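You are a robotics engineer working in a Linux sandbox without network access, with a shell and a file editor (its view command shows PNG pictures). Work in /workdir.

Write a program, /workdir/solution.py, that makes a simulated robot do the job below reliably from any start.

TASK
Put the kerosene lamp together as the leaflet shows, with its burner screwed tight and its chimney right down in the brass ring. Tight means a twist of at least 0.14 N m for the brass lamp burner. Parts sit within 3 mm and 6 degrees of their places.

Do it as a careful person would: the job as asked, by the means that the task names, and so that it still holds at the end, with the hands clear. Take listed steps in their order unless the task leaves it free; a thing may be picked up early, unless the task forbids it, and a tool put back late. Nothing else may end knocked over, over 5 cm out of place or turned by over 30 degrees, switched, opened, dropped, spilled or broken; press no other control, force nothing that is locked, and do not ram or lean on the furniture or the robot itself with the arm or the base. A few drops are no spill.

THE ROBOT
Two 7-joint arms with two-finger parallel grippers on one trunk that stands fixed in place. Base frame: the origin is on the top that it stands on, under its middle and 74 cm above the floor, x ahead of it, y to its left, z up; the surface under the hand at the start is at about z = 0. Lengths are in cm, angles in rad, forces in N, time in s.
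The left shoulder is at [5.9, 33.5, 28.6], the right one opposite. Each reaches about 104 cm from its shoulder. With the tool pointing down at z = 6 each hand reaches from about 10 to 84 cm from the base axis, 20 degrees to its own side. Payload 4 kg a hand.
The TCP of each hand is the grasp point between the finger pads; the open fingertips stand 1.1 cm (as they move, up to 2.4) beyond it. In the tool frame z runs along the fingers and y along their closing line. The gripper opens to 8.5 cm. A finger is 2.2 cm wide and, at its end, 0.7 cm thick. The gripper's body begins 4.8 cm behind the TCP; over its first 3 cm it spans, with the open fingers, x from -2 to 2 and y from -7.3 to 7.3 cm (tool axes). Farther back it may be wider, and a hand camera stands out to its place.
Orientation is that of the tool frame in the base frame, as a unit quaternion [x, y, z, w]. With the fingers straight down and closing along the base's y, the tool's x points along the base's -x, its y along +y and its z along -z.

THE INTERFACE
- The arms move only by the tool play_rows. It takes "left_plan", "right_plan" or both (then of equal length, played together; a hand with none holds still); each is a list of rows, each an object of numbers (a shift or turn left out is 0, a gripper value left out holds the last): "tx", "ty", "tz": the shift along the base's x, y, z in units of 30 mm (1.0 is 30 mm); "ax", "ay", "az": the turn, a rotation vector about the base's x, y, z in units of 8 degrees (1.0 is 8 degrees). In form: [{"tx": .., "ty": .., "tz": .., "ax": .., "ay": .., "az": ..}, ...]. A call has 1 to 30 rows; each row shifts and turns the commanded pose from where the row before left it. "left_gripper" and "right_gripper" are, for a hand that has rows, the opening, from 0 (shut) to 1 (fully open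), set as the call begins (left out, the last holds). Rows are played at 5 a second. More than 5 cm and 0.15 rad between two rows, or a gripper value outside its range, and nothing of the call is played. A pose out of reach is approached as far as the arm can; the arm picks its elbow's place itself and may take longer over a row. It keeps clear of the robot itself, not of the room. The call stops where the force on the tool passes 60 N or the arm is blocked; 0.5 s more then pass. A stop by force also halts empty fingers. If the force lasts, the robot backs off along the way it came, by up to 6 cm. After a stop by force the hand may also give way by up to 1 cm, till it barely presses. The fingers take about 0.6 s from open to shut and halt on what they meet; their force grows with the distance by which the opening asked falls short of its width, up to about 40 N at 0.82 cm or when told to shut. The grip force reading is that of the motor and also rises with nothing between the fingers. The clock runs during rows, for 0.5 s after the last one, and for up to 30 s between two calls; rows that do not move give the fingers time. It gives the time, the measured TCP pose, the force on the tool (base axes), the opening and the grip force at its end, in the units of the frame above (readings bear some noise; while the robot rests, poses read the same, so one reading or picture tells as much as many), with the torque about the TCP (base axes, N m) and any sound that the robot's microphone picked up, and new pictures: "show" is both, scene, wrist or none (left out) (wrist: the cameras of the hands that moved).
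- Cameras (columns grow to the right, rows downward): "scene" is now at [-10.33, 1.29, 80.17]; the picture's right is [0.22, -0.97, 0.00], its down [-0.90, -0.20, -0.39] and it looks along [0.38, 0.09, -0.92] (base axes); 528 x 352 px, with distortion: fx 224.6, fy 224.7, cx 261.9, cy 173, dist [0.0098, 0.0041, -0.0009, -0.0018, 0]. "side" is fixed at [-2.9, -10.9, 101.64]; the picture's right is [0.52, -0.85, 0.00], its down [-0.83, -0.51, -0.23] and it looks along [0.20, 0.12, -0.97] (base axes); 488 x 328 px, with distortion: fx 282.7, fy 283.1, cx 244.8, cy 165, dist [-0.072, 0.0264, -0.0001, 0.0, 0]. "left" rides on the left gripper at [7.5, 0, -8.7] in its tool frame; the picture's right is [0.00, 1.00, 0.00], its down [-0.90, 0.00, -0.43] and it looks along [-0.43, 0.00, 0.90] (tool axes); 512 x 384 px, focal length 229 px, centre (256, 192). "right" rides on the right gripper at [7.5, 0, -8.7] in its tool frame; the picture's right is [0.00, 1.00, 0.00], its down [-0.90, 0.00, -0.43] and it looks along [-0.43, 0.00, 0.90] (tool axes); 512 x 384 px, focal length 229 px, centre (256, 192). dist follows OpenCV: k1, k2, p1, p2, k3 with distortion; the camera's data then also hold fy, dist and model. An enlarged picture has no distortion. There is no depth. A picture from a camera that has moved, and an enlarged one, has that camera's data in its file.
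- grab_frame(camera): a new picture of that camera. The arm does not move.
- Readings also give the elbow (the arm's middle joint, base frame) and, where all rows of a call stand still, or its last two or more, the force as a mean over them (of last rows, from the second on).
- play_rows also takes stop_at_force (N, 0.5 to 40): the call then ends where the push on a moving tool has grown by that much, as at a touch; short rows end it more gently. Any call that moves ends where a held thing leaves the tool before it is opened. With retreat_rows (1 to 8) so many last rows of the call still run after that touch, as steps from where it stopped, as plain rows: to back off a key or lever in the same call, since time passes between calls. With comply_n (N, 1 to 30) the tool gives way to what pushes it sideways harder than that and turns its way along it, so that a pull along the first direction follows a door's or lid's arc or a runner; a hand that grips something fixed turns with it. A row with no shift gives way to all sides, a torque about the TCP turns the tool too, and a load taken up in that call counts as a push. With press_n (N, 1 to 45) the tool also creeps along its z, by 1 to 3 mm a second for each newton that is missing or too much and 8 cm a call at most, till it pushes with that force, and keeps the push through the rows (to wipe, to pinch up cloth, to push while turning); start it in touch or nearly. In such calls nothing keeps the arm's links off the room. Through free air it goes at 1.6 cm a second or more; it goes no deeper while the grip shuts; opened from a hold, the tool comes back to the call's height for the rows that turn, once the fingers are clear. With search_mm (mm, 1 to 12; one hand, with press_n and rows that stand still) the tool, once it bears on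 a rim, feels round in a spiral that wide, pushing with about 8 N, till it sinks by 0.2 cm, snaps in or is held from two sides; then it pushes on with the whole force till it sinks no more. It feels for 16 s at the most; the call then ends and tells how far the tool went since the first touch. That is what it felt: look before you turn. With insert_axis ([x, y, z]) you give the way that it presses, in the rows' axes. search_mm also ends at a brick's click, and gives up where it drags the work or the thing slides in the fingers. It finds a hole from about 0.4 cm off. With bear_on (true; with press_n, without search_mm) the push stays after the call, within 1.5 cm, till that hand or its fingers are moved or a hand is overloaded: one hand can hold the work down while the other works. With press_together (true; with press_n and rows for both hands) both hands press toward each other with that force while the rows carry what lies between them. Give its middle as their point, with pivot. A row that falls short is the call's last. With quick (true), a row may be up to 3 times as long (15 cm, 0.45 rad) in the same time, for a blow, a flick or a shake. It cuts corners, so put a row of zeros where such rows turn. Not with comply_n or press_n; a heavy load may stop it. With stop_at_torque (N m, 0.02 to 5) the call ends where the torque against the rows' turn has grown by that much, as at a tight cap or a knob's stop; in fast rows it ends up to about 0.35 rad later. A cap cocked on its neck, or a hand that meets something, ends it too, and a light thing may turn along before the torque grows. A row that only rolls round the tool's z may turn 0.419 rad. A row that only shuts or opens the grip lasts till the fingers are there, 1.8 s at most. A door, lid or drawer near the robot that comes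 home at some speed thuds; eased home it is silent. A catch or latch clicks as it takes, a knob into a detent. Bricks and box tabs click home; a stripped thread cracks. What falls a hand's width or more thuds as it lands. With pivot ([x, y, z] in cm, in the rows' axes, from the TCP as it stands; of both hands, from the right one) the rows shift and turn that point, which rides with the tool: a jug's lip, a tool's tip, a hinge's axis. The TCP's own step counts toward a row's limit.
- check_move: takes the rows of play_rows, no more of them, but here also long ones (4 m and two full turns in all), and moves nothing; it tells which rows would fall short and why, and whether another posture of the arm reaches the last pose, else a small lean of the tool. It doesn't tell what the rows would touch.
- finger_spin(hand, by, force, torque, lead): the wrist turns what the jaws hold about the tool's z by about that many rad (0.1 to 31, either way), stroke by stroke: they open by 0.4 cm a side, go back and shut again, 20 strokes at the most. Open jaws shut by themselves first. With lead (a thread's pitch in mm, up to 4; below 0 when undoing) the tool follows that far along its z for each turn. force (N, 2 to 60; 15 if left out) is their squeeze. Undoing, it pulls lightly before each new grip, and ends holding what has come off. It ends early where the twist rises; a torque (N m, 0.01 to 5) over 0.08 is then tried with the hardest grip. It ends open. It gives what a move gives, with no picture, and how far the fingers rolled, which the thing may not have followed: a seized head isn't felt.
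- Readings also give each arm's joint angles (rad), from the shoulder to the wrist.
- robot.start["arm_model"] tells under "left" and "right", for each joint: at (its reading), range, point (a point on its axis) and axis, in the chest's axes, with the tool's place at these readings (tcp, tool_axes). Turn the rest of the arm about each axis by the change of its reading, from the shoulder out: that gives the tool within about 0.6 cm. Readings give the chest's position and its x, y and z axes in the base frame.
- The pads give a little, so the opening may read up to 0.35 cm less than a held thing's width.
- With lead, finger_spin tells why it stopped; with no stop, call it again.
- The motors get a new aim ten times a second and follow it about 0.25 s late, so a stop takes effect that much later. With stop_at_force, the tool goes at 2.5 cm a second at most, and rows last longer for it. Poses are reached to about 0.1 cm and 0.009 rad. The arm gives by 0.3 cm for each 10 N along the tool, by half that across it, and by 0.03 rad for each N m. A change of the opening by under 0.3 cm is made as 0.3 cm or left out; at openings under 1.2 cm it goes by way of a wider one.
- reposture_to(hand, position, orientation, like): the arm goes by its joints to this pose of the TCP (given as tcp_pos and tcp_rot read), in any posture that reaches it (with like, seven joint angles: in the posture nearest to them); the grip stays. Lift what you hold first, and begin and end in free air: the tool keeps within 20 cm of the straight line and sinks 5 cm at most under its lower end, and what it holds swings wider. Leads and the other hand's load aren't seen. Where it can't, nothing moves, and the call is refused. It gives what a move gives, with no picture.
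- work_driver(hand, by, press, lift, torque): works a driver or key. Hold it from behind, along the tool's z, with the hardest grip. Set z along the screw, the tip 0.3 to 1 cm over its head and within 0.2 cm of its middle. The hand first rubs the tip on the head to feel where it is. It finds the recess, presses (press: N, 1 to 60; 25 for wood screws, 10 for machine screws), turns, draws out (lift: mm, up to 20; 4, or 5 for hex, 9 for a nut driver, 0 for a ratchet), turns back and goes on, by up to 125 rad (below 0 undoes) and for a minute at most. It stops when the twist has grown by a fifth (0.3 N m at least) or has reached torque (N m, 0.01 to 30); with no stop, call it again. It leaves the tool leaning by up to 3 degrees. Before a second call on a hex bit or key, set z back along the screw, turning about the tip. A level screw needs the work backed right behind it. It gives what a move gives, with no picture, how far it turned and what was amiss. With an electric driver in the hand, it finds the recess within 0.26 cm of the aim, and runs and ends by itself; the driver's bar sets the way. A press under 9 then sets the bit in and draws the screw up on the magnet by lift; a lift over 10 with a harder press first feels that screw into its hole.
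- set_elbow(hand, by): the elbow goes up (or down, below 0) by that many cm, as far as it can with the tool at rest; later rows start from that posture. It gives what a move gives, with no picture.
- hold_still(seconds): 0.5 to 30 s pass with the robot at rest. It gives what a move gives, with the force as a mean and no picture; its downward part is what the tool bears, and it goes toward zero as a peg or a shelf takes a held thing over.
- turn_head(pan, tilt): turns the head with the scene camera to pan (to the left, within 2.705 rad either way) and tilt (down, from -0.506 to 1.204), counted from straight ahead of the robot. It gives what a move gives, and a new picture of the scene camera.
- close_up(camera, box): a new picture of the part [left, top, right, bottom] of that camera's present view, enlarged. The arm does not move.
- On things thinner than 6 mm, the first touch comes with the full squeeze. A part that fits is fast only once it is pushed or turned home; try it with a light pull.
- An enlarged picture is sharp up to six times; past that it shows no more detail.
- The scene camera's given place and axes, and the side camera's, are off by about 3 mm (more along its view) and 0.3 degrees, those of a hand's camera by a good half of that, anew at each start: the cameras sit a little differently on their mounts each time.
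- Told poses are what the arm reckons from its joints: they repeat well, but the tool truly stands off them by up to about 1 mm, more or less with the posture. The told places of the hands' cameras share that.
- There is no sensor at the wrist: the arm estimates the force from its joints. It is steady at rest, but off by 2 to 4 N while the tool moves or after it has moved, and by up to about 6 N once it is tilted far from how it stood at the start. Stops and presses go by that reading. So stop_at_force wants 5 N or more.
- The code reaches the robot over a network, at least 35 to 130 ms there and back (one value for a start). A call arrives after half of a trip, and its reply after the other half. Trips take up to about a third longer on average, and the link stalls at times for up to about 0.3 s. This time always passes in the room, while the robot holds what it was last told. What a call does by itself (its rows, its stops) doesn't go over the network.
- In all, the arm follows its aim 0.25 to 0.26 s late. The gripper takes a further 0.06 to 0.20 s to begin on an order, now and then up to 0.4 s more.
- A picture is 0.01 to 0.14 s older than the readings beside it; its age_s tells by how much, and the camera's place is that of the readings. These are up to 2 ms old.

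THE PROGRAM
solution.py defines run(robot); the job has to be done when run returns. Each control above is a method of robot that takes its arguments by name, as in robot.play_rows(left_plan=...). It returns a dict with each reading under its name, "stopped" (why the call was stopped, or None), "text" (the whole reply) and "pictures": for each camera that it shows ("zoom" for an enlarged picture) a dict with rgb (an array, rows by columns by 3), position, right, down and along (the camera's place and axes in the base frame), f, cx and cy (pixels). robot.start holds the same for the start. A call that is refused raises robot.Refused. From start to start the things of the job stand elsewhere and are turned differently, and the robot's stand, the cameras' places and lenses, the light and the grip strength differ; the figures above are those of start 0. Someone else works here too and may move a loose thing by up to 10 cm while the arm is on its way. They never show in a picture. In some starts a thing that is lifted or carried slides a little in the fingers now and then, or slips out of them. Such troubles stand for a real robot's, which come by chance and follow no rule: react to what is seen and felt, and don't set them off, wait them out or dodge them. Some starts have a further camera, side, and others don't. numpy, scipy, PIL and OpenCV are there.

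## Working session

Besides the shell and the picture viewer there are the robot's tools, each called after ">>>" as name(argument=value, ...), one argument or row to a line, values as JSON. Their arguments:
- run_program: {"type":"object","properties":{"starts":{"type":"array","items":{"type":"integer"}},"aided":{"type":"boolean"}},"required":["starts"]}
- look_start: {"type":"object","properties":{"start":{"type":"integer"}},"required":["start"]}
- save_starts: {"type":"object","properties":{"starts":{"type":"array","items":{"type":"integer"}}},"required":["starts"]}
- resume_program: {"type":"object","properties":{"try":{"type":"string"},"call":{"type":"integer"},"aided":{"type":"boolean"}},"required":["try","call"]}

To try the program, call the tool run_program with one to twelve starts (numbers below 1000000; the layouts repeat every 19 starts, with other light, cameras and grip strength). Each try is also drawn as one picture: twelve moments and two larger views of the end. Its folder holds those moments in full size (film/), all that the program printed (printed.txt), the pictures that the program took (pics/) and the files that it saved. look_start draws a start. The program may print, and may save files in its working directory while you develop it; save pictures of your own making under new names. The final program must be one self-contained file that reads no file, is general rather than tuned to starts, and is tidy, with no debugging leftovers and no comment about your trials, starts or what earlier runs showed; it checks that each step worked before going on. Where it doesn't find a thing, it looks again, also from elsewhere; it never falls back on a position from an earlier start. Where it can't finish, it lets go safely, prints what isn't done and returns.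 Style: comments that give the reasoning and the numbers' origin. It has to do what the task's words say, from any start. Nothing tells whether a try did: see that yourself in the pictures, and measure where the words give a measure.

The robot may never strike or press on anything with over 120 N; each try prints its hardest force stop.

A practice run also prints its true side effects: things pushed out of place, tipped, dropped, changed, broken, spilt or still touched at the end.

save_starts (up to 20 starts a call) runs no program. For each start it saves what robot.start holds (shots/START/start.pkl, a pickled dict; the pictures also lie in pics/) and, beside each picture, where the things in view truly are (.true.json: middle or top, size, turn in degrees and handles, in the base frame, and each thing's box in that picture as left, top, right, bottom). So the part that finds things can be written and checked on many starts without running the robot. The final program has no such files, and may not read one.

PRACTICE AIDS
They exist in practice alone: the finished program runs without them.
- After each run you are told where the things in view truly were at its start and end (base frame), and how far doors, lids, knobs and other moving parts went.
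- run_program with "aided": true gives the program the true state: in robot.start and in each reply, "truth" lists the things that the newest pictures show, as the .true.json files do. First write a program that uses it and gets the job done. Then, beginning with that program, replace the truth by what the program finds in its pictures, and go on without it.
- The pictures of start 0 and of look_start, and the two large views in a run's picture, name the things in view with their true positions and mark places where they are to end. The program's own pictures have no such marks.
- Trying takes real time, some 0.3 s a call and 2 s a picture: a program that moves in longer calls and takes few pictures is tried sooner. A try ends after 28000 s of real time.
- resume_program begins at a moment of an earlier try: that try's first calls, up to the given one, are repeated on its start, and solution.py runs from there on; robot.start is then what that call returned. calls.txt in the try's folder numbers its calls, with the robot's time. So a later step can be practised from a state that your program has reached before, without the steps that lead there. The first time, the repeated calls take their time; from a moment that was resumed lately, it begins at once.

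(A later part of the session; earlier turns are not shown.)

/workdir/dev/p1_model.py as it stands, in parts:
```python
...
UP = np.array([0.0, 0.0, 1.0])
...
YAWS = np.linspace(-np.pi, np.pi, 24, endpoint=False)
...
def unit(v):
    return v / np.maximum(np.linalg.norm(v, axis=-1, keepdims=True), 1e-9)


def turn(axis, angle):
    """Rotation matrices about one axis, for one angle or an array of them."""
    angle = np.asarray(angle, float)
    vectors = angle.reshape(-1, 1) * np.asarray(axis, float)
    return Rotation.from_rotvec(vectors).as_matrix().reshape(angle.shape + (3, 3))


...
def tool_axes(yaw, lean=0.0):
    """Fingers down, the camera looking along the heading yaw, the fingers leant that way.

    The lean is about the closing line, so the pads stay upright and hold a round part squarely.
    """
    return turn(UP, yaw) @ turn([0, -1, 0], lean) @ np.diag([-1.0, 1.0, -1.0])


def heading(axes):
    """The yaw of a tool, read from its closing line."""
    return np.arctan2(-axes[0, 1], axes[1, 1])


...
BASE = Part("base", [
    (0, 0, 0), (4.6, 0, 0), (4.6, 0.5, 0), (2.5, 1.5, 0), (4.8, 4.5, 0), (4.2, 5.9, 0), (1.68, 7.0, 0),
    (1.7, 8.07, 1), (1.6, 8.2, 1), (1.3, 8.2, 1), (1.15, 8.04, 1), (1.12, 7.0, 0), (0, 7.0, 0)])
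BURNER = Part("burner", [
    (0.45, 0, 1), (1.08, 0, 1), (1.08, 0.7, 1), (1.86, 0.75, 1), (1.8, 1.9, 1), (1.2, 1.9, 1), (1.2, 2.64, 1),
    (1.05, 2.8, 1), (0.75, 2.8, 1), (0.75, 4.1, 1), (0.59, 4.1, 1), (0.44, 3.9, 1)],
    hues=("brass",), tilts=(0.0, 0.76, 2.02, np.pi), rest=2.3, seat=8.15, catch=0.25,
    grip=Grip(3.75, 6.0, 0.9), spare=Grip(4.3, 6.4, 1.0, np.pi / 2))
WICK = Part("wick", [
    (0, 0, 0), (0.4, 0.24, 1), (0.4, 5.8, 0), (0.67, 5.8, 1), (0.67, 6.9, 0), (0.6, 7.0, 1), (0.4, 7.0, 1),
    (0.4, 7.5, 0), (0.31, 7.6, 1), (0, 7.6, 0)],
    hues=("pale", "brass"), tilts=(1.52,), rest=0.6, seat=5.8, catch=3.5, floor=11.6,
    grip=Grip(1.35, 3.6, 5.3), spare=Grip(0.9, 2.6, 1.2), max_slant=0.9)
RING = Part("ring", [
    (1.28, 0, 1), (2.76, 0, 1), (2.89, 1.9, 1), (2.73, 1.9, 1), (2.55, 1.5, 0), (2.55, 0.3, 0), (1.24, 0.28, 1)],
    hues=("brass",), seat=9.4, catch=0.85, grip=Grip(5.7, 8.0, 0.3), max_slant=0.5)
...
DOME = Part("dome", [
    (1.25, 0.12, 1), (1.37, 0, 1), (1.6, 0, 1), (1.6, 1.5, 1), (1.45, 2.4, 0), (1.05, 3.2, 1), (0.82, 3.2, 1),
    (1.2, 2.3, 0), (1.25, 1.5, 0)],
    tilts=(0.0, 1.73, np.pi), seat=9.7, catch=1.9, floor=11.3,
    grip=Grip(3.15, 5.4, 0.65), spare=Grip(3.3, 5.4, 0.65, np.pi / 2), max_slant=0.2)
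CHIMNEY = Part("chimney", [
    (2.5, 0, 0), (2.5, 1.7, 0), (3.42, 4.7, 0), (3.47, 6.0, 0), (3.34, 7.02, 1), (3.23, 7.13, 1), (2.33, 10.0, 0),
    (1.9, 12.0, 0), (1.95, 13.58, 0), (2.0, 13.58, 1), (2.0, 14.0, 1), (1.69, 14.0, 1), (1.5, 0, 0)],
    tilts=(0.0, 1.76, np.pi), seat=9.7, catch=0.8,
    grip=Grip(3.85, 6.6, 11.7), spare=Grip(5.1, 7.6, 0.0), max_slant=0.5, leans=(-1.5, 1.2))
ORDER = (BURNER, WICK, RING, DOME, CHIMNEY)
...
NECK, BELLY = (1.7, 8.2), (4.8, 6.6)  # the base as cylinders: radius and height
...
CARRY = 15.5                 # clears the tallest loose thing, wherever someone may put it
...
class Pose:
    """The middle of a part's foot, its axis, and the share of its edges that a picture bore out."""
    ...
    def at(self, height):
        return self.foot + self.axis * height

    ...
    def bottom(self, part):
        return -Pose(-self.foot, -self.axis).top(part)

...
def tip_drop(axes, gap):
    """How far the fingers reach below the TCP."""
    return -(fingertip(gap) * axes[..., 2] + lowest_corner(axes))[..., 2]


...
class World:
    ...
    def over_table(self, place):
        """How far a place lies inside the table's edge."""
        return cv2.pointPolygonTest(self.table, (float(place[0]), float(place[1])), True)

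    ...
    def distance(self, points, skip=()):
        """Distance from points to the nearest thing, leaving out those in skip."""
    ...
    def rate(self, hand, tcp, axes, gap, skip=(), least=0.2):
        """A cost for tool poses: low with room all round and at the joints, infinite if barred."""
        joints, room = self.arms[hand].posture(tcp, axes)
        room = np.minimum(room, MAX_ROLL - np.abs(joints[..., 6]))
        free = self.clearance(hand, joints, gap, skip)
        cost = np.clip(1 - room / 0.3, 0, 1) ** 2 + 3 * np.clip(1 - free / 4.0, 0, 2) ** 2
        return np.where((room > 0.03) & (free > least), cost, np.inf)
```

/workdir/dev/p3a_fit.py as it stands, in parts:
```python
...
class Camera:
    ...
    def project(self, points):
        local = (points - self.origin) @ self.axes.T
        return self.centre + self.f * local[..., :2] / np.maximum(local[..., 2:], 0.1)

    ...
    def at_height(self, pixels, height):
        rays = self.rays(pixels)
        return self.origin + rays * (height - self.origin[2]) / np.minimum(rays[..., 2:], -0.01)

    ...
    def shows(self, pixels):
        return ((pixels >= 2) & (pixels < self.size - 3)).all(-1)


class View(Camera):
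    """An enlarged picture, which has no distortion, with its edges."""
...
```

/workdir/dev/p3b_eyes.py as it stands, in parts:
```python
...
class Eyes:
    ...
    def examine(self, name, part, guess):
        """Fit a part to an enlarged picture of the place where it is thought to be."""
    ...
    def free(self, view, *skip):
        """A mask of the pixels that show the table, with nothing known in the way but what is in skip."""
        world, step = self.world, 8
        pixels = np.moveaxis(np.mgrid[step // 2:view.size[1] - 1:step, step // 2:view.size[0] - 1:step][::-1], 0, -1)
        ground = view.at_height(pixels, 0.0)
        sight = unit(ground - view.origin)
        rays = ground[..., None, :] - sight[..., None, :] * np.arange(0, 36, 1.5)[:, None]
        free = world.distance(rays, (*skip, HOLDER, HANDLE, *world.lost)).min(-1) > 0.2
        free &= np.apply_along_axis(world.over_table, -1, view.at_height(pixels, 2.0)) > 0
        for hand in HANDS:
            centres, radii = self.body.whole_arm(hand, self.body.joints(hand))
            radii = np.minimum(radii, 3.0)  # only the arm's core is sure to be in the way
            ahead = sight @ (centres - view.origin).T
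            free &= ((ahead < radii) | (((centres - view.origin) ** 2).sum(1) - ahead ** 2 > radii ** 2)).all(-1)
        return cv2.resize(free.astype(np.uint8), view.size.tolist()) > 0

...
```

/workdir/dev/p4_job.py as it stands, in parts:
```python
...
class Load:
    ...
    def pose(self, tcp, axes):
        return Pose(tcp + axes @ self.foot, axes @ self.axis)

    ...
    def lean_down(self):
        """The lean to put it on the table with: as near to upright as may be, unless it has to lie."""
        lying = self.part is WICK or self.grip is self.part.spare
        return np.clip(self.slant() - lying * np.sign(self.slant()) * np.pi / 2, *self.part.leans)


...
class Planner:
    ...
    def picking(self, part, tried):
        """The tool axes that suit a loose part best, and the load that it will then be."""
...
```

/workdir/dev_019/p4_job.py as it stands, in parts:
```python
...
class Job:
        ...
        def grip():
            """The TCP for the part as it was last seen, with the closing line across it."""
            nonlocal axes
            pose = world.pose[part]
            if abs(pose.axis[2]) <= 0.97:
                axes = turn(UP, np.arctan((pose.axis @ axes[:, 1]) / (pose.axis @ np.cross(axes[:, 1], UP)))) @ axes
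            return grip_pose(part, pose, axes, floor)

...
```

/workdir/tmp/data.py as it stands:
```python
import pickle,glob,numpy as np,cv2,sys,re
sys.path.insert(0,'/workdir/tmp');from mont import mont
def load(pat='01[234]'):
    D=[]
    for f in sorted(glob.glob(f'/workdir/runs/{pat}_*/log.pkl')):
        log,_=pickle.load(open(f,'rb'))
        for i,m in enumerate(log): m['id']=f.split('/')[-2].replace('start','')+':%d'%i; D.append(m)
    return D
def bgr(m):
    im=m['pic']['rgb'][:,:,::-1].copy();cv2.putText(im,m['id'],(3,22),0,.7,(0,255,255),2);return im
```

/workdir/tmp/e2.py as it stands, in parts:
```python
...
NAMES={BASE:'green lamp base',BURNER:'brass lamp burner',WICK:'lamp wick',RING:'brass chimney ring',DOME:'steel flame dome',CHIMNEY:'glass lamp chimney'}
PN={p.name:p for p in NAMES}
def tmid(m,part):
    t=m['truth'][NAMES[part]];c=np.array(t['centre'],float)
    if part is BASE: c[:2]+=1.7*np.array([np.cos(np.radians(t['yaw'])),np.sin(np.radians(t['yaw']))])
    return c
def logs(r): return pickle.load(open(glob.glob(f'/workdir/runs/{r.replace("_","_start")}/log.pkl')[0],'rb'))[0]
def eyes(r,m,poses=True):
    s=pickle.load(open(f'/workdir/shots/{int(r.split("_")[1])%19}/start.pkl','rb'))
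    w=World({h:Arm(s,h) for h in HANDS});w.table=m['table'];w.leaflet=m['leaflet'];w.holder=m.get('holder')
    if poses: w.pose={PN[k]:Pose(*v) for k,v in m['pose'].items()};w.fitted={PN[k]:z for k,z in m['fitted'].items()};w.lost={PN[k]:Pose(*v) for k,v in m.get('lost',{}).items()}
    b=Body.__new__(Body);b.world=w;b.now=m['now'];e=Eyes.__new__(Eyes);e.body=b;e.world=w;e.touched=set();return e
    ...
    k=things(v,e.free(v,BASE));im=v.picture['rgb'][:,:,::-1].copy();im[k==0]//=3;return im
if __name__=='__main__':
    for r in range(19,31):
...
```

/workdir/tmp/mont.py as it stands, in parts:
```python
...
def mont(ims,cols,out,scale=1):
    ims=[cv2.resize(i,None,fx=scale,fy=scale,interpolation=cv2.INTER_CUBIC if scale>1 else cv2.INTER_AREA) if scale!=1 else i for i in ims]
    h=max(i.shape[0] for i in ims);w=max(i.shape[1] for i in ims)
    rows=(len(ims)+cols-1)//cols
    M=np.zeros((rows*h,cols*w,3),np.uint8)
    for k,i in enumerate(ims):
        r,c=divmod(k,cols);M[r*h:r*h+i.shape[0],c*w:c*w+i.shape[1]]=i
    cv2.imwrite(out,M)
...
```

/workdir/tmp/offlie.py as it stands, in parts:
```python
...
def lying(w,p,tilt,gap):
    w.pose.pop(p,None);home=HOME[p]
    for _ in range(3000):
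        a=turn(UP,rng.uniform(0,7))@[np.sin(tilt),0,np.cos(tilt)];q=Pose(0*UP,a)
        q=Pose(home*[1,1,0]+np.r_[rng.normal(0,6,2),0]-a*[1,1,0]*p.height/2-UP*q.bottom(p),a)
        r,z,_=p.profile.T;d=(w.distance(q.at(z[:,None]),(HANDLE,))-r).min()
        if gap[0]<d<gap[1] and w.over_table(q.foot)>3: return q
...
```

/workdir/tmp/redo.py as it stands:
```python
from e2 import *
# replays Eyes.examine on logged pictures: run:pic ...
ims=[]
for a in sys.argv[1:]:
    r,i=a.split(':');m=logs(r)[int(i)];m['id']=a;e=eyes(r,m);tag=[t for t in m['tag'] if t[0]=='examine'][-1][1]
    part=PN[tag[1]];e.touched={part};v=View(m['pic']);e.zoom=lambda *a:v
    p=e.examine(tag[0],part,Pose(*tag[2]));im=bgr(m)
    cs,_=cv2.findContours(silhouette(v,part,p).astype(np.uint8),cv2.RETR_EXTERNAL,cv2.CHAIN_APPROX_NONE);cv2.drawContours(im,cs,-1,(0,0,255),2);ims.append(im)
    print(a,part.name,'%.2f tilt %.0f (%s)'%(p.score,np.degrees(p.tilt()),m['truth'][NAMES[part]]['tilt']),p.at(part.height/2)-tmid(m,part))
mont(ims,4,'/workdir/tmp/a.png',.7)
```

View /workdir/tmp/a.png

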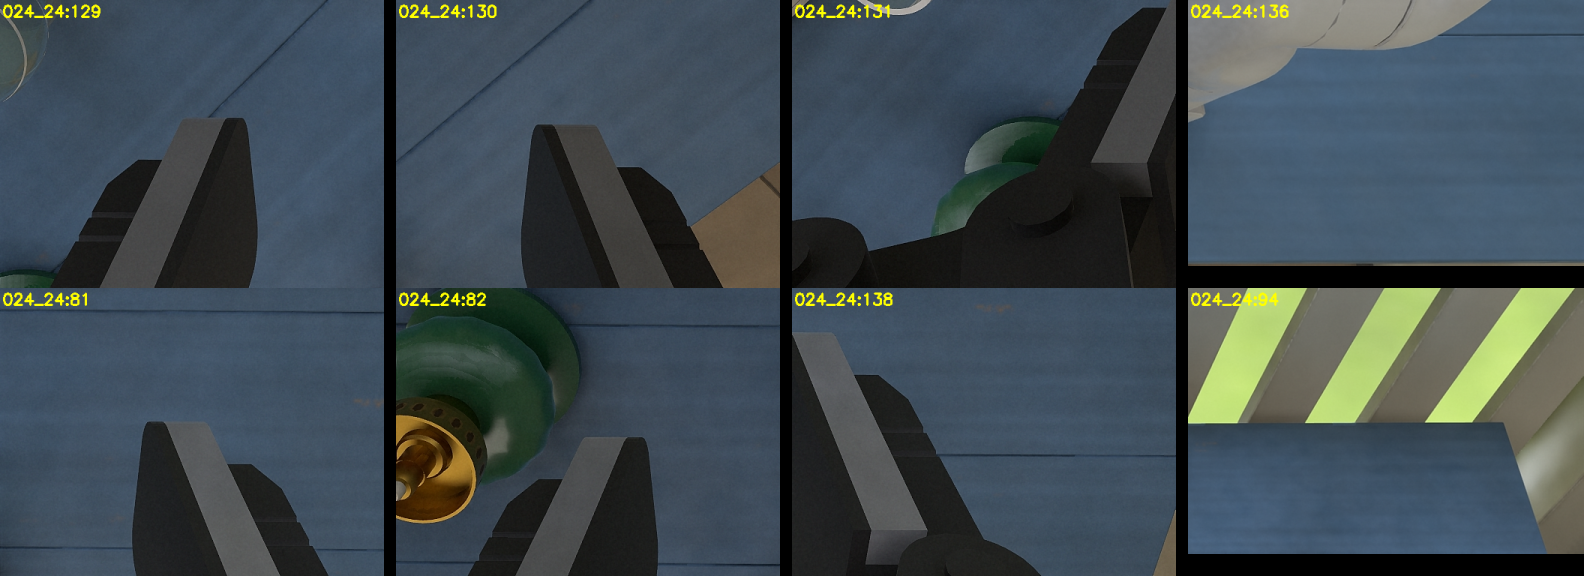

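```bash
cd /workdir/tmp; cat > mk2.py <<'E'
from e2 import *
ims=[]
for a in sys.argv[1:]:
    r,i=a.split(':');m=logs(r)[int(i)];m['id']=a;e=eyes(r,m);v=View(m['pic']);f=e.free(v,DOME,BELLY);im=bgr(m);im[~f]=im[~f]//2+np.array([0,0,90],np.uint8);ims.append(im)
mont(ims,4,'/workdir/tmp/a.png',.7)
E
python3 mk2.py 024_24:129 024_24:130 024_24:131 024_24:136 024_24:75 024_24:76 024_24:78 024_24:79 024_24:88 024_24:89 024_24:90 024_24:92
```

```text
(no output)
```

View /workdir/tmp/a.png

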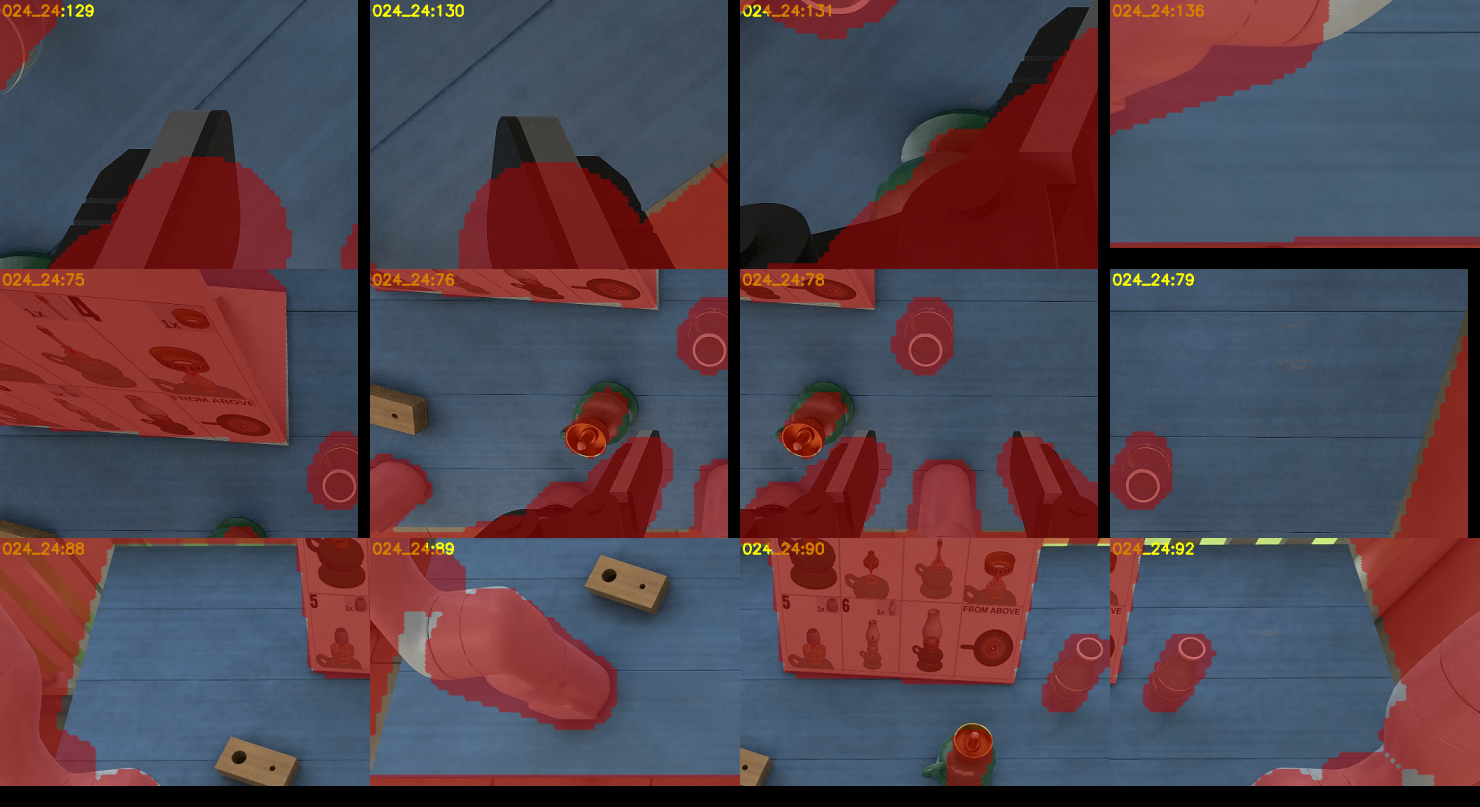

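```bash
cd /workdir/tmp; python3 redo.py 024_26:90 024_26:97 024_26:137 024_26:138 024_26:139 024_26:140 024_26:141 024_26:172 024_26:179 024_26:180 024_32:75 024_32:76
```

```text
024_26:90 chimney 0.52 tilt 167 (101) [-2.88  1.99  4.04]
024_26:97 chimney 0.51 tilt 167 (101) [-2.88  2.    4.06]
024_26:137 chimney 0.61 tilt 139 (104) [-3.28  2.14  3.4 ]
024_26:138 chimney 0.52 tilt 83 (104) [-1.96  1.24  0.39]
024_26:139 chimney 0.64 tilt 98 (104) [-0.68  0.48  0.2 ]
024_26:140 chimney 0.26 tilt 105 (104) [-0.05 -0.14  0.25]
024_26:141 chimney 0.44 tilt 104 (104) [-1.94  1.66  0.51]
024_26:172 chimney 0.58 tilt 140 (104) [-3.33  2.18  3.41]
024_26:179 chimney 0.58 tilt 140 (104) [-3.32  2.16  3.4 ]
024_26:180 chimney 0.53 tilt 106 (104) [-0.01 -0.21  0.77]
024_32:75 chimney 0.58 tilt 151 (32) [ 6.12  0.47 -9.78]
024_32:76 chimney 0.11 tilt 151 (32) [ 5.01 -0.23 -9.71]
```

View /workdir/tmp/a.png

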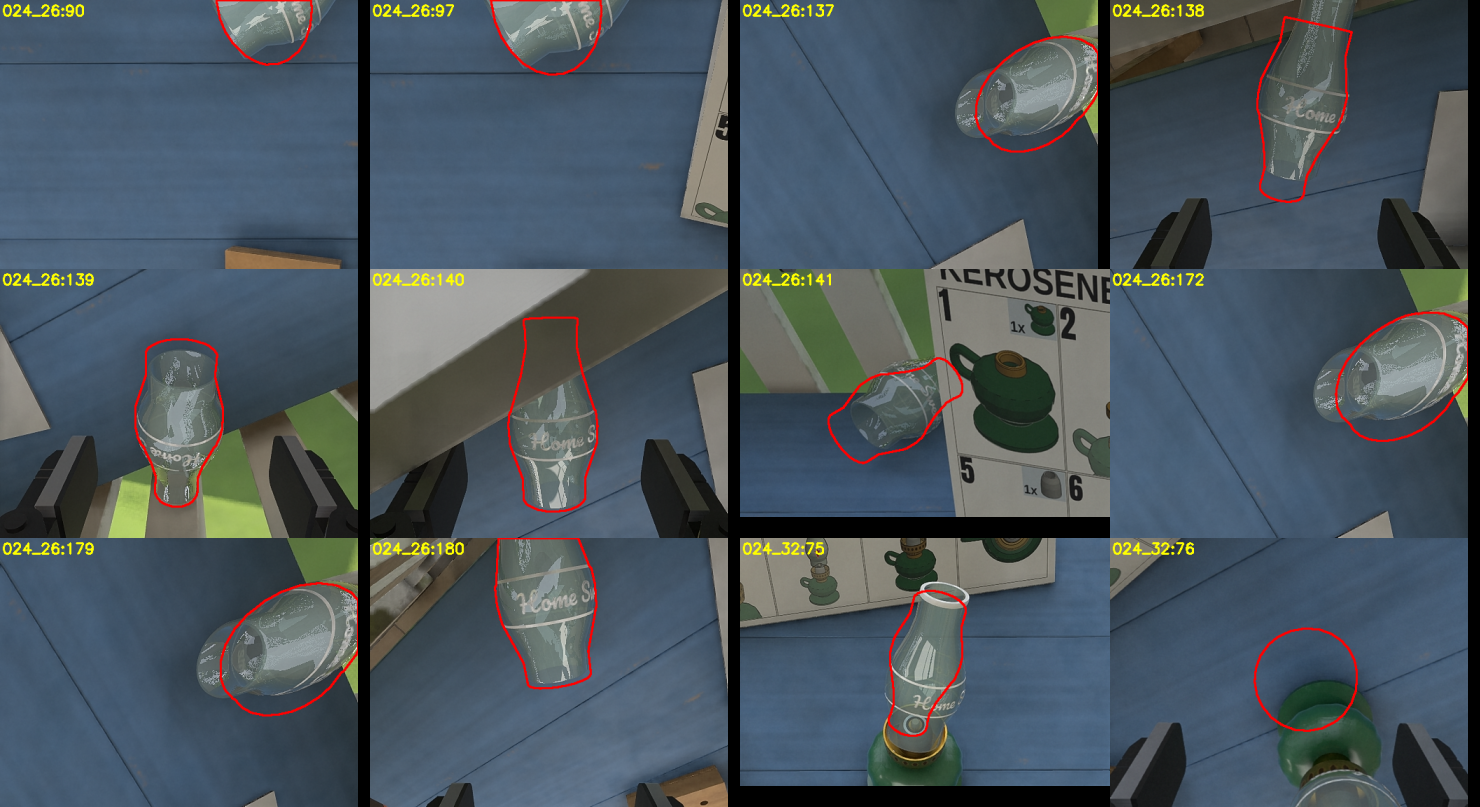

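```bash
cd /workdir; dev/mk.sh p1_model.py p2_body.py p3a_fit.py p3b_eyes.py p4_job.py; cd tmp; cat > spots.py <<'E'
from offlie import *
import offlie
def pd(self, load, yaw):
    world, part, choices = self.world, load.part, []
    axes = tool_axes(yaw + YAWS, load.lean_down())
    hung, first = load.pose(np.zeros(3), axes), load.pose(np.zeros(3), axes[0])
    tilt, lowest = first.tilt(), min(first.bottom(part), -tip_drop(axes[0], load.grip.width))
    next_axes = tool_axes(yaw + YAWS) if tilt < 0.5 else tool_axes(np.arctan2(*hung.axis.T[1::-1]), -1.0)
    shoulder = world.arms[load.hand].shoulder * [1, 1, 0]
    for radius, bearing in ((r, b) for r in range(29, 78, 6) for b in np.arange(-1.5, 1.51, 0.15)):
        spot = shoulder + radius * turn(UP, bearing)[:, 0]
        if world.over_table(spot) > 12:
            tcp = spot - hung.at(part.height / 2) * [1, 1, 0] - UP * lowest
            cost = sum(world.rate(load.hand, tcp + UP * up, axes, load.grip.opening)
                       + np.minimum(world.rate(load.hand, tcp + UP * up, next_axes, part.grip.opening), 3)
                       for up in (0.5, CARRY))
            size = max(part.radius, np.sin(tilt) * part.height / 2)
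            cost += max(8 + size - world.distance(spot + UP), 0) ** 2 + 0.05 * np.abs(YAWS)
            cost += np.linalg.norm(spot - {**world.lost, **world.pose}[BASE].foot) / 30
            choices.append((cost.min(), world.over_table(spot),spot))
    return choices
for p,tilt in ((CHIMNEY,1.76),(DOME,np.pi),(DOME,1.73),(RING,np.pi),(BURNER,2.02),(WICK,1.52)):
    print(p.name,tilt)
    for i in range(0,19,2):
        w,P=world(i);offlie.HOME={k:v.foot for k,v in w.pose.items()}
        for k in ORDER[:ORDER.index(p)]: w.pose.pop(k);w.fitted[k]=k.seat
        q=lying(w,p,tilt,(1,30));w.pose[p]=q
        ax,l=P.picking(p,[])
        if l.for_lamp: continue
        w.pose.pop(p);C=pd(P,l,heading(ax));o=[]
        for k in (0,.1,.2,.4):
            c=min(C,key=lambda c:c[0]+k*max(30-c[1],0));o.append('%.1f e%2.0f (%3.0f,%3.0f)'%(c[0],c[1],*c[2][:2]))
        print('  ',i,l.hand[0],'%.1f'%l.lean_down(),' | '.join(o))
E
python3 spots.py
```

```text
chimney 1.76
   0 l 1.2 1.9 e13 ( 45, 60) | 1.9 e13 ( 45, 60) | 4.2 e28 ( 39, 43) | 4.2 e28 ( 39, 43)
   2 r -1.5 2.4 e15 ( 58,-25) | 2.7 e22 ( 51,-19) | 2.7 e22 ( 51,-19) | 2.7 e22 ( 51,-19)
   4 r -1.1 1.6 e16 ( 57,-17) | 1.9 e27 ( 45,-21) | 1.9 e27 ( 45,-21) | 2.7 e30 ( 43,-15)
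   6 l -1.5 2.3 e16 ( 57, 49) | 2.3 e16 ( 57, 49) | 2.9 e21 ( 51, 47) | 2.9 e21 ( 51, 47)
   8 r -1.5 2.4 e18 ( 54,-56) | 2.8 e24 ( 48,-53) | 2.8 e24 ( 48,-53) | 2.8 e24 ( 48,-53)
   10 r -1.5 2.1 e15 ( 52,-40) | 2.3 e19 ( 48,-53) | 2.3 e19 ( 48,-53) | 2.3 e19 ( 48,-53)
   12 r -1.5 2.1 e14 ( 58,-25) | 2.5 e20 ( 52,-26) | 2.5 e20 ( 52,-26) | 2.5 e20 ( 52,-26)
   14 r 1.2 3.7 e17 ( 47,-39) | 4.9 e31 ( 23, -3) | 4.9 e31 ( 23, -3) | 4.9 e31 ( 23, -3)
   16 r -1.5 2.7 e16 ( 57,-49) | 3.1 e20 ( 52,-40) | 3.3 e22 ( 51,-47) | 3.3 e22 ( 51,-47)
   18 l -1.5 1.8 e15 ( 58, 41) | 2.1 e21 ( 53, 33) | 2.1 e21 ( 53, 33) | 2.1 e21 ( 53, 33)
dome 3.141592653589793
   0 l -1.2 3.6 e13 ( 45, 60) | 3.6 e13 ( 45, 60) | 3.6 e13 ( 45, 60) | 5.8 e19 ( 48, 53)
   2 l -1.2 2.2 e13 ( 55, 66) | 2.2 e13 ( 55, 66) | 2.6 e16 ( 50, 63) | 2.6 e16 ( 50, 63)
   4 l -1.2 3.5 e12 ( 40, 65) | 3.5 e12 ( 40, 65) | 3.5 e12 ( 40, 65) | 6.2 e24 ( 48, 53)
   6 r -1.2 2.7 e14 ( 58,-41) | 2.7 e14 ( 58,-41) | 2.7 e14 ( 58,-41) | 2.7 e14 ( 58,-41)
   8 l -1.2 2.6 e14 ( 58, 41) | 2.6 e14 ( 58, 41) | 2.6 e14 ( 58, 41) | 7.2 e37 ( 35, -4)
   10 r -1.2 2.0 e14 ( 54,-56) | 2.0 e14 ( 54,-56) | 2.0 e14 ( 54,-56) | 2.0 e14 ( 54,-56)
   12 l -1.2 2.4 e14 ( 50, 63) | 2.4 e14 ( 50, 63) | 2.4 e14 ( 50, 63) | 2.4 e14 ( 50, 63)
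   14 l -1.2 1.8 e13 ( 59, 59) | 1.9 e19 ( 54, 56) | 1.9 e19 ( 54, 56) | 1.9 e19 ( 54, 56)
   16 r -1.2 3.3 e13 ( 59,-59) | 3.3 e13 ( 59,-59) | 3.3 e13 ( 59,-59) | 3.3 e13 ( 59,-59)
   18 l -1.2 2.2 e17 ( 57, 49) | 2.2 e17 ( 57, 49) | 2.2 e17 ( 57, 49) | 2.2 e17 ( 57, 49)
dome 1.73
   0 l 0.7 2.0 e14 ( 54, 56) | 2.4 e19 ( 48, 53) | 4.4 e33 ( 21, -5) | 4.4 e33 ( 21, -5)
   2 l -1.2 1.9 e17 ( 57, 49) | 2.2 e25 ( 48, 53) | 2.2 e25 ( 48, 53) | 2.2 e25 ( 48, 53)
   4 l -1.2 1.6 e23 ( 16,-13) | 1.6 e23 ( 16,-13) | 1.6 e23 ( 16,-13) | 1.6 e23 ( 16,-13)
   6 l -1.2 1.9 e16 (  9,-14) | 1.9 e16 (  9,-14) | 2.4 e21 ( 51, 47) | 2.4 e21 ( 51, 47)
   8 r -1.2 2.1 e15 ( 57,-49) | 2.3 e24 ( 48,-53) | 2.3 e24 ( 48,-53) | 2.3 e24 ( 48,-53)
   10 l -1.2 2.9 e15 ( 52, 40) | 2.9 e15 ( 52, 40) | 2.9 e15 ( 52, 40) | 2.9 e15 ( 52, 40)
   12 l -1.2 2.0 e15 ( 57, 49) | 2.3 e23 ( 48, 53) | 2.3 e23 ( 48, 53) | 2.3 e23 ( 48, 53)
   14 l -1.2 1.8 e13 ( 59, 59) | 1.8 e19 ( 54, 56) | 1.8 e19 ( 54, 56) | 2.8 e23 ( 48, 53)
   16 r -1.2 2.5 e16 ( 57,-49) | 2.7 e22 ( 51,-47) | 2.7 e22 ( 51,-47) | 2.7 e22 ( 51,-47)
   18 r -1.2 2.3 e15 ( 58,-41) | 2.4 e21 ( 52,-40) | 2.4 e21 ( 52,-40) | 2.4 e21 ( 52,-40)
ring 3.141592653589793
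   0 r -1.2 3.5 e16 ( 51,-47) | 3.5 e16 ( 51,-47) | 3.5 e16 ( 51,-47) | 3.5 e16 ( 51,-47)
   2 l -1.2 2.2 e13 ( 55, 66) | 2.2 e13 ( 55, 66) | 2.6 e16 ( 50, 63) | 2.6 e16 ( 50, 63)
   4 r -1.2 2.5 e14 ( 58,-41) | 2.5 e14 ( 58,-41) | 2.5 e14 ( 58,-41) | 4.0 e20 ( 52,-26)
   6 l -1.2 6.0 e16 ( 57, 49) | 6.0 e16 ( 57, 49) | 6.0 e16 ( 57, 49) | 6.0 e16 ( 57, 49)
   8 r -1.2 3.3 e15 ( 50,-63) | 3.3 e15 ( 50,-63) | 3.3 e15 ( 50,-63) | 3.3 e15 ( 50,-63)
   10 r -1.2 2.0 e14 ( 54,-56) | 2.0 e14 ( 54,-56) | 2.0 e14 ( 54,-56) | 2.0 e14 ( 54,-56)
   12 r -1.2 3.9 e14 ( 58,-41) | 3.9 e14 ( 58,-41) | 3.9 e14 ( 58,-41) | 5.2 e20 ( 52,-26)
   14 r -1.2 5.8 e17 ( 52,-40) | 5.8 e17 ( 52,-40) | 6.2 e19 ( 53,-33) | 6.2 e19 ( 53,-33)
   16 r -1.2 3.2 e13 ( 59,-59) | 3.2 e13 ( 59,-59) | 3.2 e13 ( 59,-59) | 6.5 e22 ( 51,-47)
   18 l -1.2 2.1 e17 ( 57, 49) | 2.1 e17 ( 57, 49) | 2.1 e17 ( 57, 49) | 2.1 e17 ( 57, 49)
burner 2.02
   0 l -1.2 3.4 e13 ( 45, 60) | 3.4 e13 ( 45, 60) | 3.4 e13 ( 45, 60) | 5.8 e19 ( 48, 53)
   2 l 0.7 2.1 e16 ( 50, 63) | 2.3 e20 ( 45, 60) | 2.3 e20 ( 45, 60) | 5.6 e30 ( 23,-11)
   4 r 0.0 1.5 e16 ( 57,-17) | 1.7 e22 ( 51,-19) | 1.7 e22 ( 51,-19) | 4.3 e30 ( 43,-15)
   6 r 0.7 2.4 e14 ( 58,-41) | 2.6 e19 ( 52,-40) | 2.6 e19 ( 52,-40) | 5.0 e33 ( 39,-23)
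   8 l -1.2 2.1 e14 ( 58, 25) | 2.2 e22 ( 51, 19) | 2.2 e22 ( 51, 19) | 2.2 e22 ( 51, 19)
   10 r 0.7 1.8 e14 ( 54,-56) | 2.0 e19 ( 48,-53) | 2.0 e19 ( 48,-53) | 6.0 e35 ( 23, 11)
   12 l 0.7 2.2 e14 ( 50, 63) | 2.3 e17 ( 45, 60) | 4.6 e40 ( 32,-13) | 4.6 e40 ( 32,-13)
   14 l -1.2 1.6 e16 ( 57, 49) | 1.9 e23 ( 48, 53) | 1.9 e23 ( 48, 53) | 1.9 e23 ( 48, 53)
   16 l -1.2 1.8 e14 ( 59, 33) | 2.0 e20 ( 53, 33) | 2.0 e20 ( 53, 33) | 2.2 e20 ( 52, 40)
   18 r 0.0 2.6 e12 ( 54,-56) | 2.6 e21 ( 52,-40) | 2.6 e21 ( 52,-40) | 5.5 e30 ( 41,-38)
wick 1.52
   0 l 0.2 1.9 e17 ( 51, 47) | 2.0 e19 ( 48, 53) | 2.0 e19 ( 48, 53) | 4.7 e30 ( 32,-33)
   2 l 0.2 1.9 e17 ( 57, 49) | 2.0 e22 ( 51, 47) | 2.0 e22 ( 51, 47) | 2.0 e22 ( 51, 47)
   4 r 0.0 1.6 e16 ( 57,-17) | 1.7 e22 ( 51,-19) | 1.7 e22 ( 51,-19) | 1.7 e22 ( 51,-19)
   6 l -0.1 2.1 e16 ( 57, 49) | 2.1 e16 ( 57, 49) | 2.1 e16 ( 57, 49) | 5.1 e34 ( 38,-23)
   8 r -0.1 1.7 e35 ( 27, 22) | 1.7 e35 ( 27, 22) | 1.7 e35 ( 27, 22) | 1.7 e35 ( 27, 22)
   10 r -0.1 1.6 e14 ( 53,-33) | 1.9 e19 ( 48,-53) | 4.1 e35 ( 23, 11) | 4.1 e35 ( 23, 11)
   12 r 0.1 1.8 e14 ( 58,-25) | 2.0 e20 ( 52,-26) | 2.0 e20 ( 52,-26) | 5.1 e34 ( 34,-24)
   14 l 0.6 1.6 e19 ( 54, 56) | 1.8 e23 ( 48, 53) | 1.8 e23 ( 48, 53) | 4.4 e31 ( 41, 33)
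   16 r 0.1 2.3 e14 ( 58,-41) | 2.6 e22 ( 51,-47) | 3.6 e29 ( 32, 33) | 3.6 e29 ( 32, 33)Traceback (most recent call last):
  File "/workdir/tmp/spots.py", line 28, in <module>
    ax,l=P.picking(p,[])
         ~~~~~~~~~^^^^^^
  File "/workdir/solution.py", line 1260, in picking
    raise Trouble(f"no hand can get at the {part.name}")
solution.Trouble: no hand can get at the wick
```

```bash
cd /workdir/tmp; cat > replay.py <<'E'
import os;os.environ['OMP_NUM_THREADS']='1';os.environ['OPENBLAS_NUM_THREADS']='1'
from e2 import *
from multiprocessing import Pool
cv2.setNumThreads(1)
def one(r):
    L=logs(r);out={};first={}
    for i,m in enumerate(L):
        for k,t in m['truth'].items(): first.setdefault(k,np.array(t['centre']))
        tag=[t for t in m['tag'] if t[0]=='examine']
        if not tag or 'lost' not in m: continue
        tag=tag[-1][1];part=PN[tag[1]]
        if part is BASE or NAMES[part] not in m['truth']: continue
        t=m['truth'][NAMES[part]]
        if np.linalg.norm(first[NAMES[part]]-t['centre'])<.5 and t['tilt']<5: continue
        e=eyes(r,m);e.touched={part};v=View(m['pic']);e.zoom=lambda *a:v
        p=e.examine(tag[0],part,Pose(*tag[2]));c=tmid(m,part)
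        out[f'{r}:{i}']=(part.name,tag[0],bool(v.shows(v.project(c))),p.score,np.linalg.norm(p.at(part.height/2)-c),np.degrees(p.tilt()),t['tilt'],[x[0] for x in m['tag']][-2])
    return out
if __name__=='__main__':
    R=[f.split('/')[-2].replace('start','') for f in sorted(glob.glob('/workdir/runs/02[34]_*/log.pkl'))]
    O={}
    with Pool(2) as P:
        for o in P.imap_unordered(one,R): O.update(o)
    pickle.dump(O,open(sys.argv[1],'wb'));print(len(O))
E
cat > cmp.py <<'E'
import sys,pickle,numpy as np
A,B=[pickle.load(open(f,'rb')) for f in sys.argv[1:3]]
def cls(x):
    good=x[4]<1.5 and abs(x[5]-x[6])<20
    return ('good' if x[3]>.47 else 'weak') if good else ('FALSE' if x[3]>.47 else 'miss' if x[2] else 'none')
from collections import Counter
for O in (A,B):
    print(Counter(cls(x) for x in O.values()),'median err %.2f'%np.median([x[4] for x in O.values() if cls(x)=='good']),'mean score %.3f'%np.mean([x[3] for x in O.values() if cls(x)=='good']))
for k in A:
    if cls(A[k])!=cls(B[k]): print(k,A[k][0],A[k][1],A[k][7],'true',A[k][6],'|',cls(A[k]),'%.2f e%.1f t%.0f'%A[k][3:6],'->',cls(B[k]),'%.2f e%.1f t%.0f'%B[k][3:6])
E
time python3 replay.py rp0.pkl; python3 cmp.py rp0.pkl rp0.pkl
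```

```text
440
Counter({'none': 200, 'good': 186, 'miss': 28, 'FALSE': 21, 'weak': 5}) median err 0.28 mean score 0.720
Counter({'none': 200, 'good': 186, 'miss': 28, 'FALSE': 21, 'weak': 5}) median err 0.28 mean score 0.720
real	1m30.267s
user	2m48.765s
sys	0m1.713s
```

```bash
cd /workdir; cp -r dev dev_024; python3 - <<'E'
import re
p='dev/p3b_eyes.py';s=open(p).read()
s=s.replace("""        free &= np.apply_along_axis(world.over_table, -1, view.at_height(pixels, 2.0)) > 0
""","""        free &= np.apply_along_axis(world.over_table, -1, view.at_height(pixels, 2.0)) > 0.5
""")
s=s.replace("""            radii = np.minimum(radii, 3.0)  # only the arm's core is sure to be in the way
""","""            # The fingertips' grey corners stick out of their spheres; the links are slimmer than theirs.
            radii = np.minimum(radii + 0.45, 4.5)
""")
open(p,'w').write(s)
E
cd tmp; python3 replay.py rp1.pkl; python3 cmp.py rp0.pkl rp1.pkl;python3 mk2.py 024_24:129 024_24:130 024_24:131 024_24:136 024_24:76 024_24:78 024_24:89 024_24:92
```

```text
440
Counter({'none': 200, 'good': 186, 'miss': 28, 'FALSE': 21, 'weak': 5}) median err 0.28 mean score 0.720
Counter({'none': 205, 'good': 187, 'miss': 27, 'FALSE': 16, 'weak': 5}) median err 0.28 mean score 0.721
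023_25:60 wick right confirm true 87 | miss 0.45 e21.6 t88 -> good 0.77 e0.3 t87
024_24:129 dome right survey true 99 | FALSE 0.52 e105.7 t90 -> none 0.15 e106.2 t0
024_24:130 dome right survey true 99 | FALSE 0.53 e106.5 t89 -> none 0.17 e106.9 t1
024_24:163 dome right survey true 99 | FALSE 0.47 e100.3 t0 -> none 0.37 e100.6 t90
024_24:172 dome right survey true 99 | FALSE 0.50 e117.2 t90 -> none 0.15 e118.0 t2
024_24:218 dome right survey true 99 | FALSE 0.48 e116.8 t90 -> none 0.14 e117.1 t0
```

View /workdir/tmp/a.png

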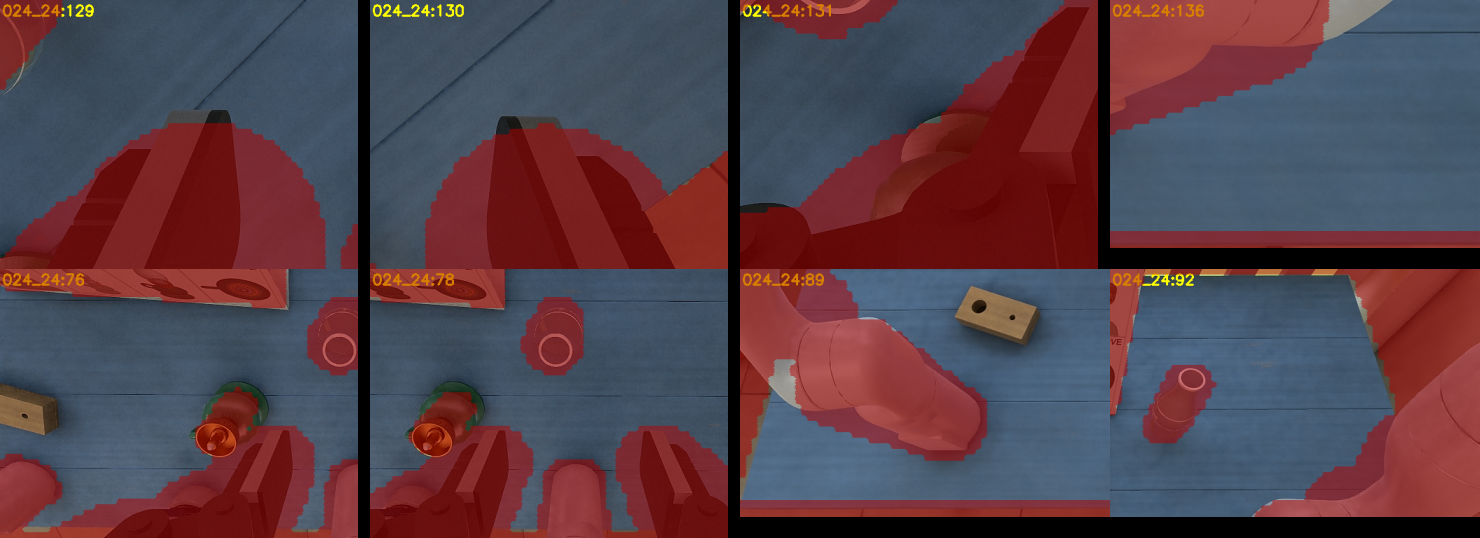

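```bash
cd /workdir; python3 - <<'E'
p='dev/p3b_eyes.py';s=open(p).read()
s=s.replace("""        sight = unit(ground - view.origin)
        rays = ground[..., None, :] - sight[..., None, :] * np.arange(0, 36, 1.5)[:, None]
""","""        sight, away = unit(ground - view.origin), np.linalg.norm(ground - view.origin, axis=-1, keepdims=True)
        rays = ground[..., None, :] - sight[..., None, :] * np.minimum(np.arange(0, 56, 1.5), away)[..., None]
""")
open(p,'w').write(s)
E
cd tmp; python3 replay.py rp2.pkl; python3 cmp.py rp1.pkl rp2.pkl; python3 - <<'E'
import pickle
O=pickle.load(open('rp2.pkl','rb'))
for k,x in sorted(O.items()):
    good=x[4]<1.5 and abs(x[5]-x[6])<20
    if not good and (x[3]>.47 or x[2]): print(k,x[0],x[1],x[7],'inview' if x[2] else '','%.2f e%.1f t%.0f'%x[3:6],'true',x[6])
E
```

```text
440
Counter({'none': 205, 'good': 187, 'miss': 27, 'FALSE': 16, 'weak': 5}) median err 0.28 mean score 0.721
Counter({'none': 206, 'good': 187, 'miss': 27, 'FALSE': 15, 'weak': 5}) median err 0.28 mean score 0.721
024_24:136 dome scene survey true 99 | FALSE 0.60 e99.1 t97 -> none 0.02 e106.0 t89
023_25:28 burner scene survey inview 0.12 e16.0 t1 true 116
023_25:29 burner scene survey inview 0.15 e16.2 t1 true 116
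023_26:24 burner scene survey inview 0.46 e2.5 t0 true 0
023_27:25 wick scene survey inview 0.27 e8.6 t87 true 1
023_27:32 wick scene survey inview 0.36 e8.8 t88 true 1
023_27:33 wick scene survey inview 0.56 e2.7 t0 true 1
023_31:35 wick scene survey inview 0.72 e1.9 t87 true 87
023_35:42 dome left confirm inview 0.06 e7.7 t1 true 0
024_20:77 ring right survey inview 0.26 e14.1 t2 true 0
024_24:213 dome right survey  0.52 e117.3 t90 true 99
024_24:74 dome right survey inview 0.07 e81.7 t1 true 99
024_26:105 chimney scene survey inview 0.09 e12.9 t1 true 104
024_26:119 chimney scene survey inview 0.10 e13.1 t1 true 104
024_26:130 chimney scene survey inview 0.10 e12.0 t1 true 104
024_26:137 chimney left survey inview 0.60 e5.2 t139 true 104
024_26:138 chimney left confirm inview 0.52 e2.3 t82 true 104
024_26:141 chimney scene survey inview 0.44 e2.6 t104 true 104
024_26:154 chimney scene survey inview 0.45 e2.2 t102 true 104
024_26:165 chimney scene survey inview 0.45 e2.2 t102 true 104
024_26:172 chimney left survey inview 0.57 e5.2 t140 true 104
024_26:179 chimney left survey inview 0.59 e5.3 t140 true 104
024_26:84 chimney scene survey inview 0.59 e2.2 t140 true 145
024_26:90 chimney left survey  0.52 e5.3 t167 true 101
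024_26:97 chimney left survey  0.51 e5.4 t167 true 101
024_27:68 ring left confirm inview 0.06 e6.4 t0 true 0
024_28:189 chimney right survey inview 0.11 e118.4 t15 true 101
024_28:348 chimney right survey inview 0.11 e121.8 t14 true 101
024_28:508 chimney right survey inview 0.14 e111.2 t2 true 101
024_28:670 chimney right survey inview 0.11 e121.8 t15 true 101
024_28:831 chimney right survey inview 0.11 e121.8 t14 true 101
024_32:100 chimney right survey inview 0.43 e22.4 t103 true 32
024_32:101 chimney scene survey inview 0.58 e11.6 t151 true 32
024_32:102 chimney left confirm inview 0.12 e11.6 t149 true 32
024_32:108 chimney scene survey inview 0.58 e11.6 t151 true 32
024_32:75 chimney scene survey inview 0.58 e11.5 t151 true 32
024_32:82 chimney left survey inview 0.43 e23.1 t99 true 32
024_32:83 chimney scene survey inview 0.58 e11.6 t151 true 32
024_32:90 chimney right survey inview 0.45 e22.9 t102 true 32
024_32:91 chimney right survey inview 0.44 e22.6 t101 true 32
024_32:92 chimney scene survey inview 0.57 e11.6 t151 true 32
024_32:93 chimney right confirm inview 0.18 e11.4 t152 true 32
024_32:99 chimney right survey inview 0.44 e23.0 t102 true 32
```

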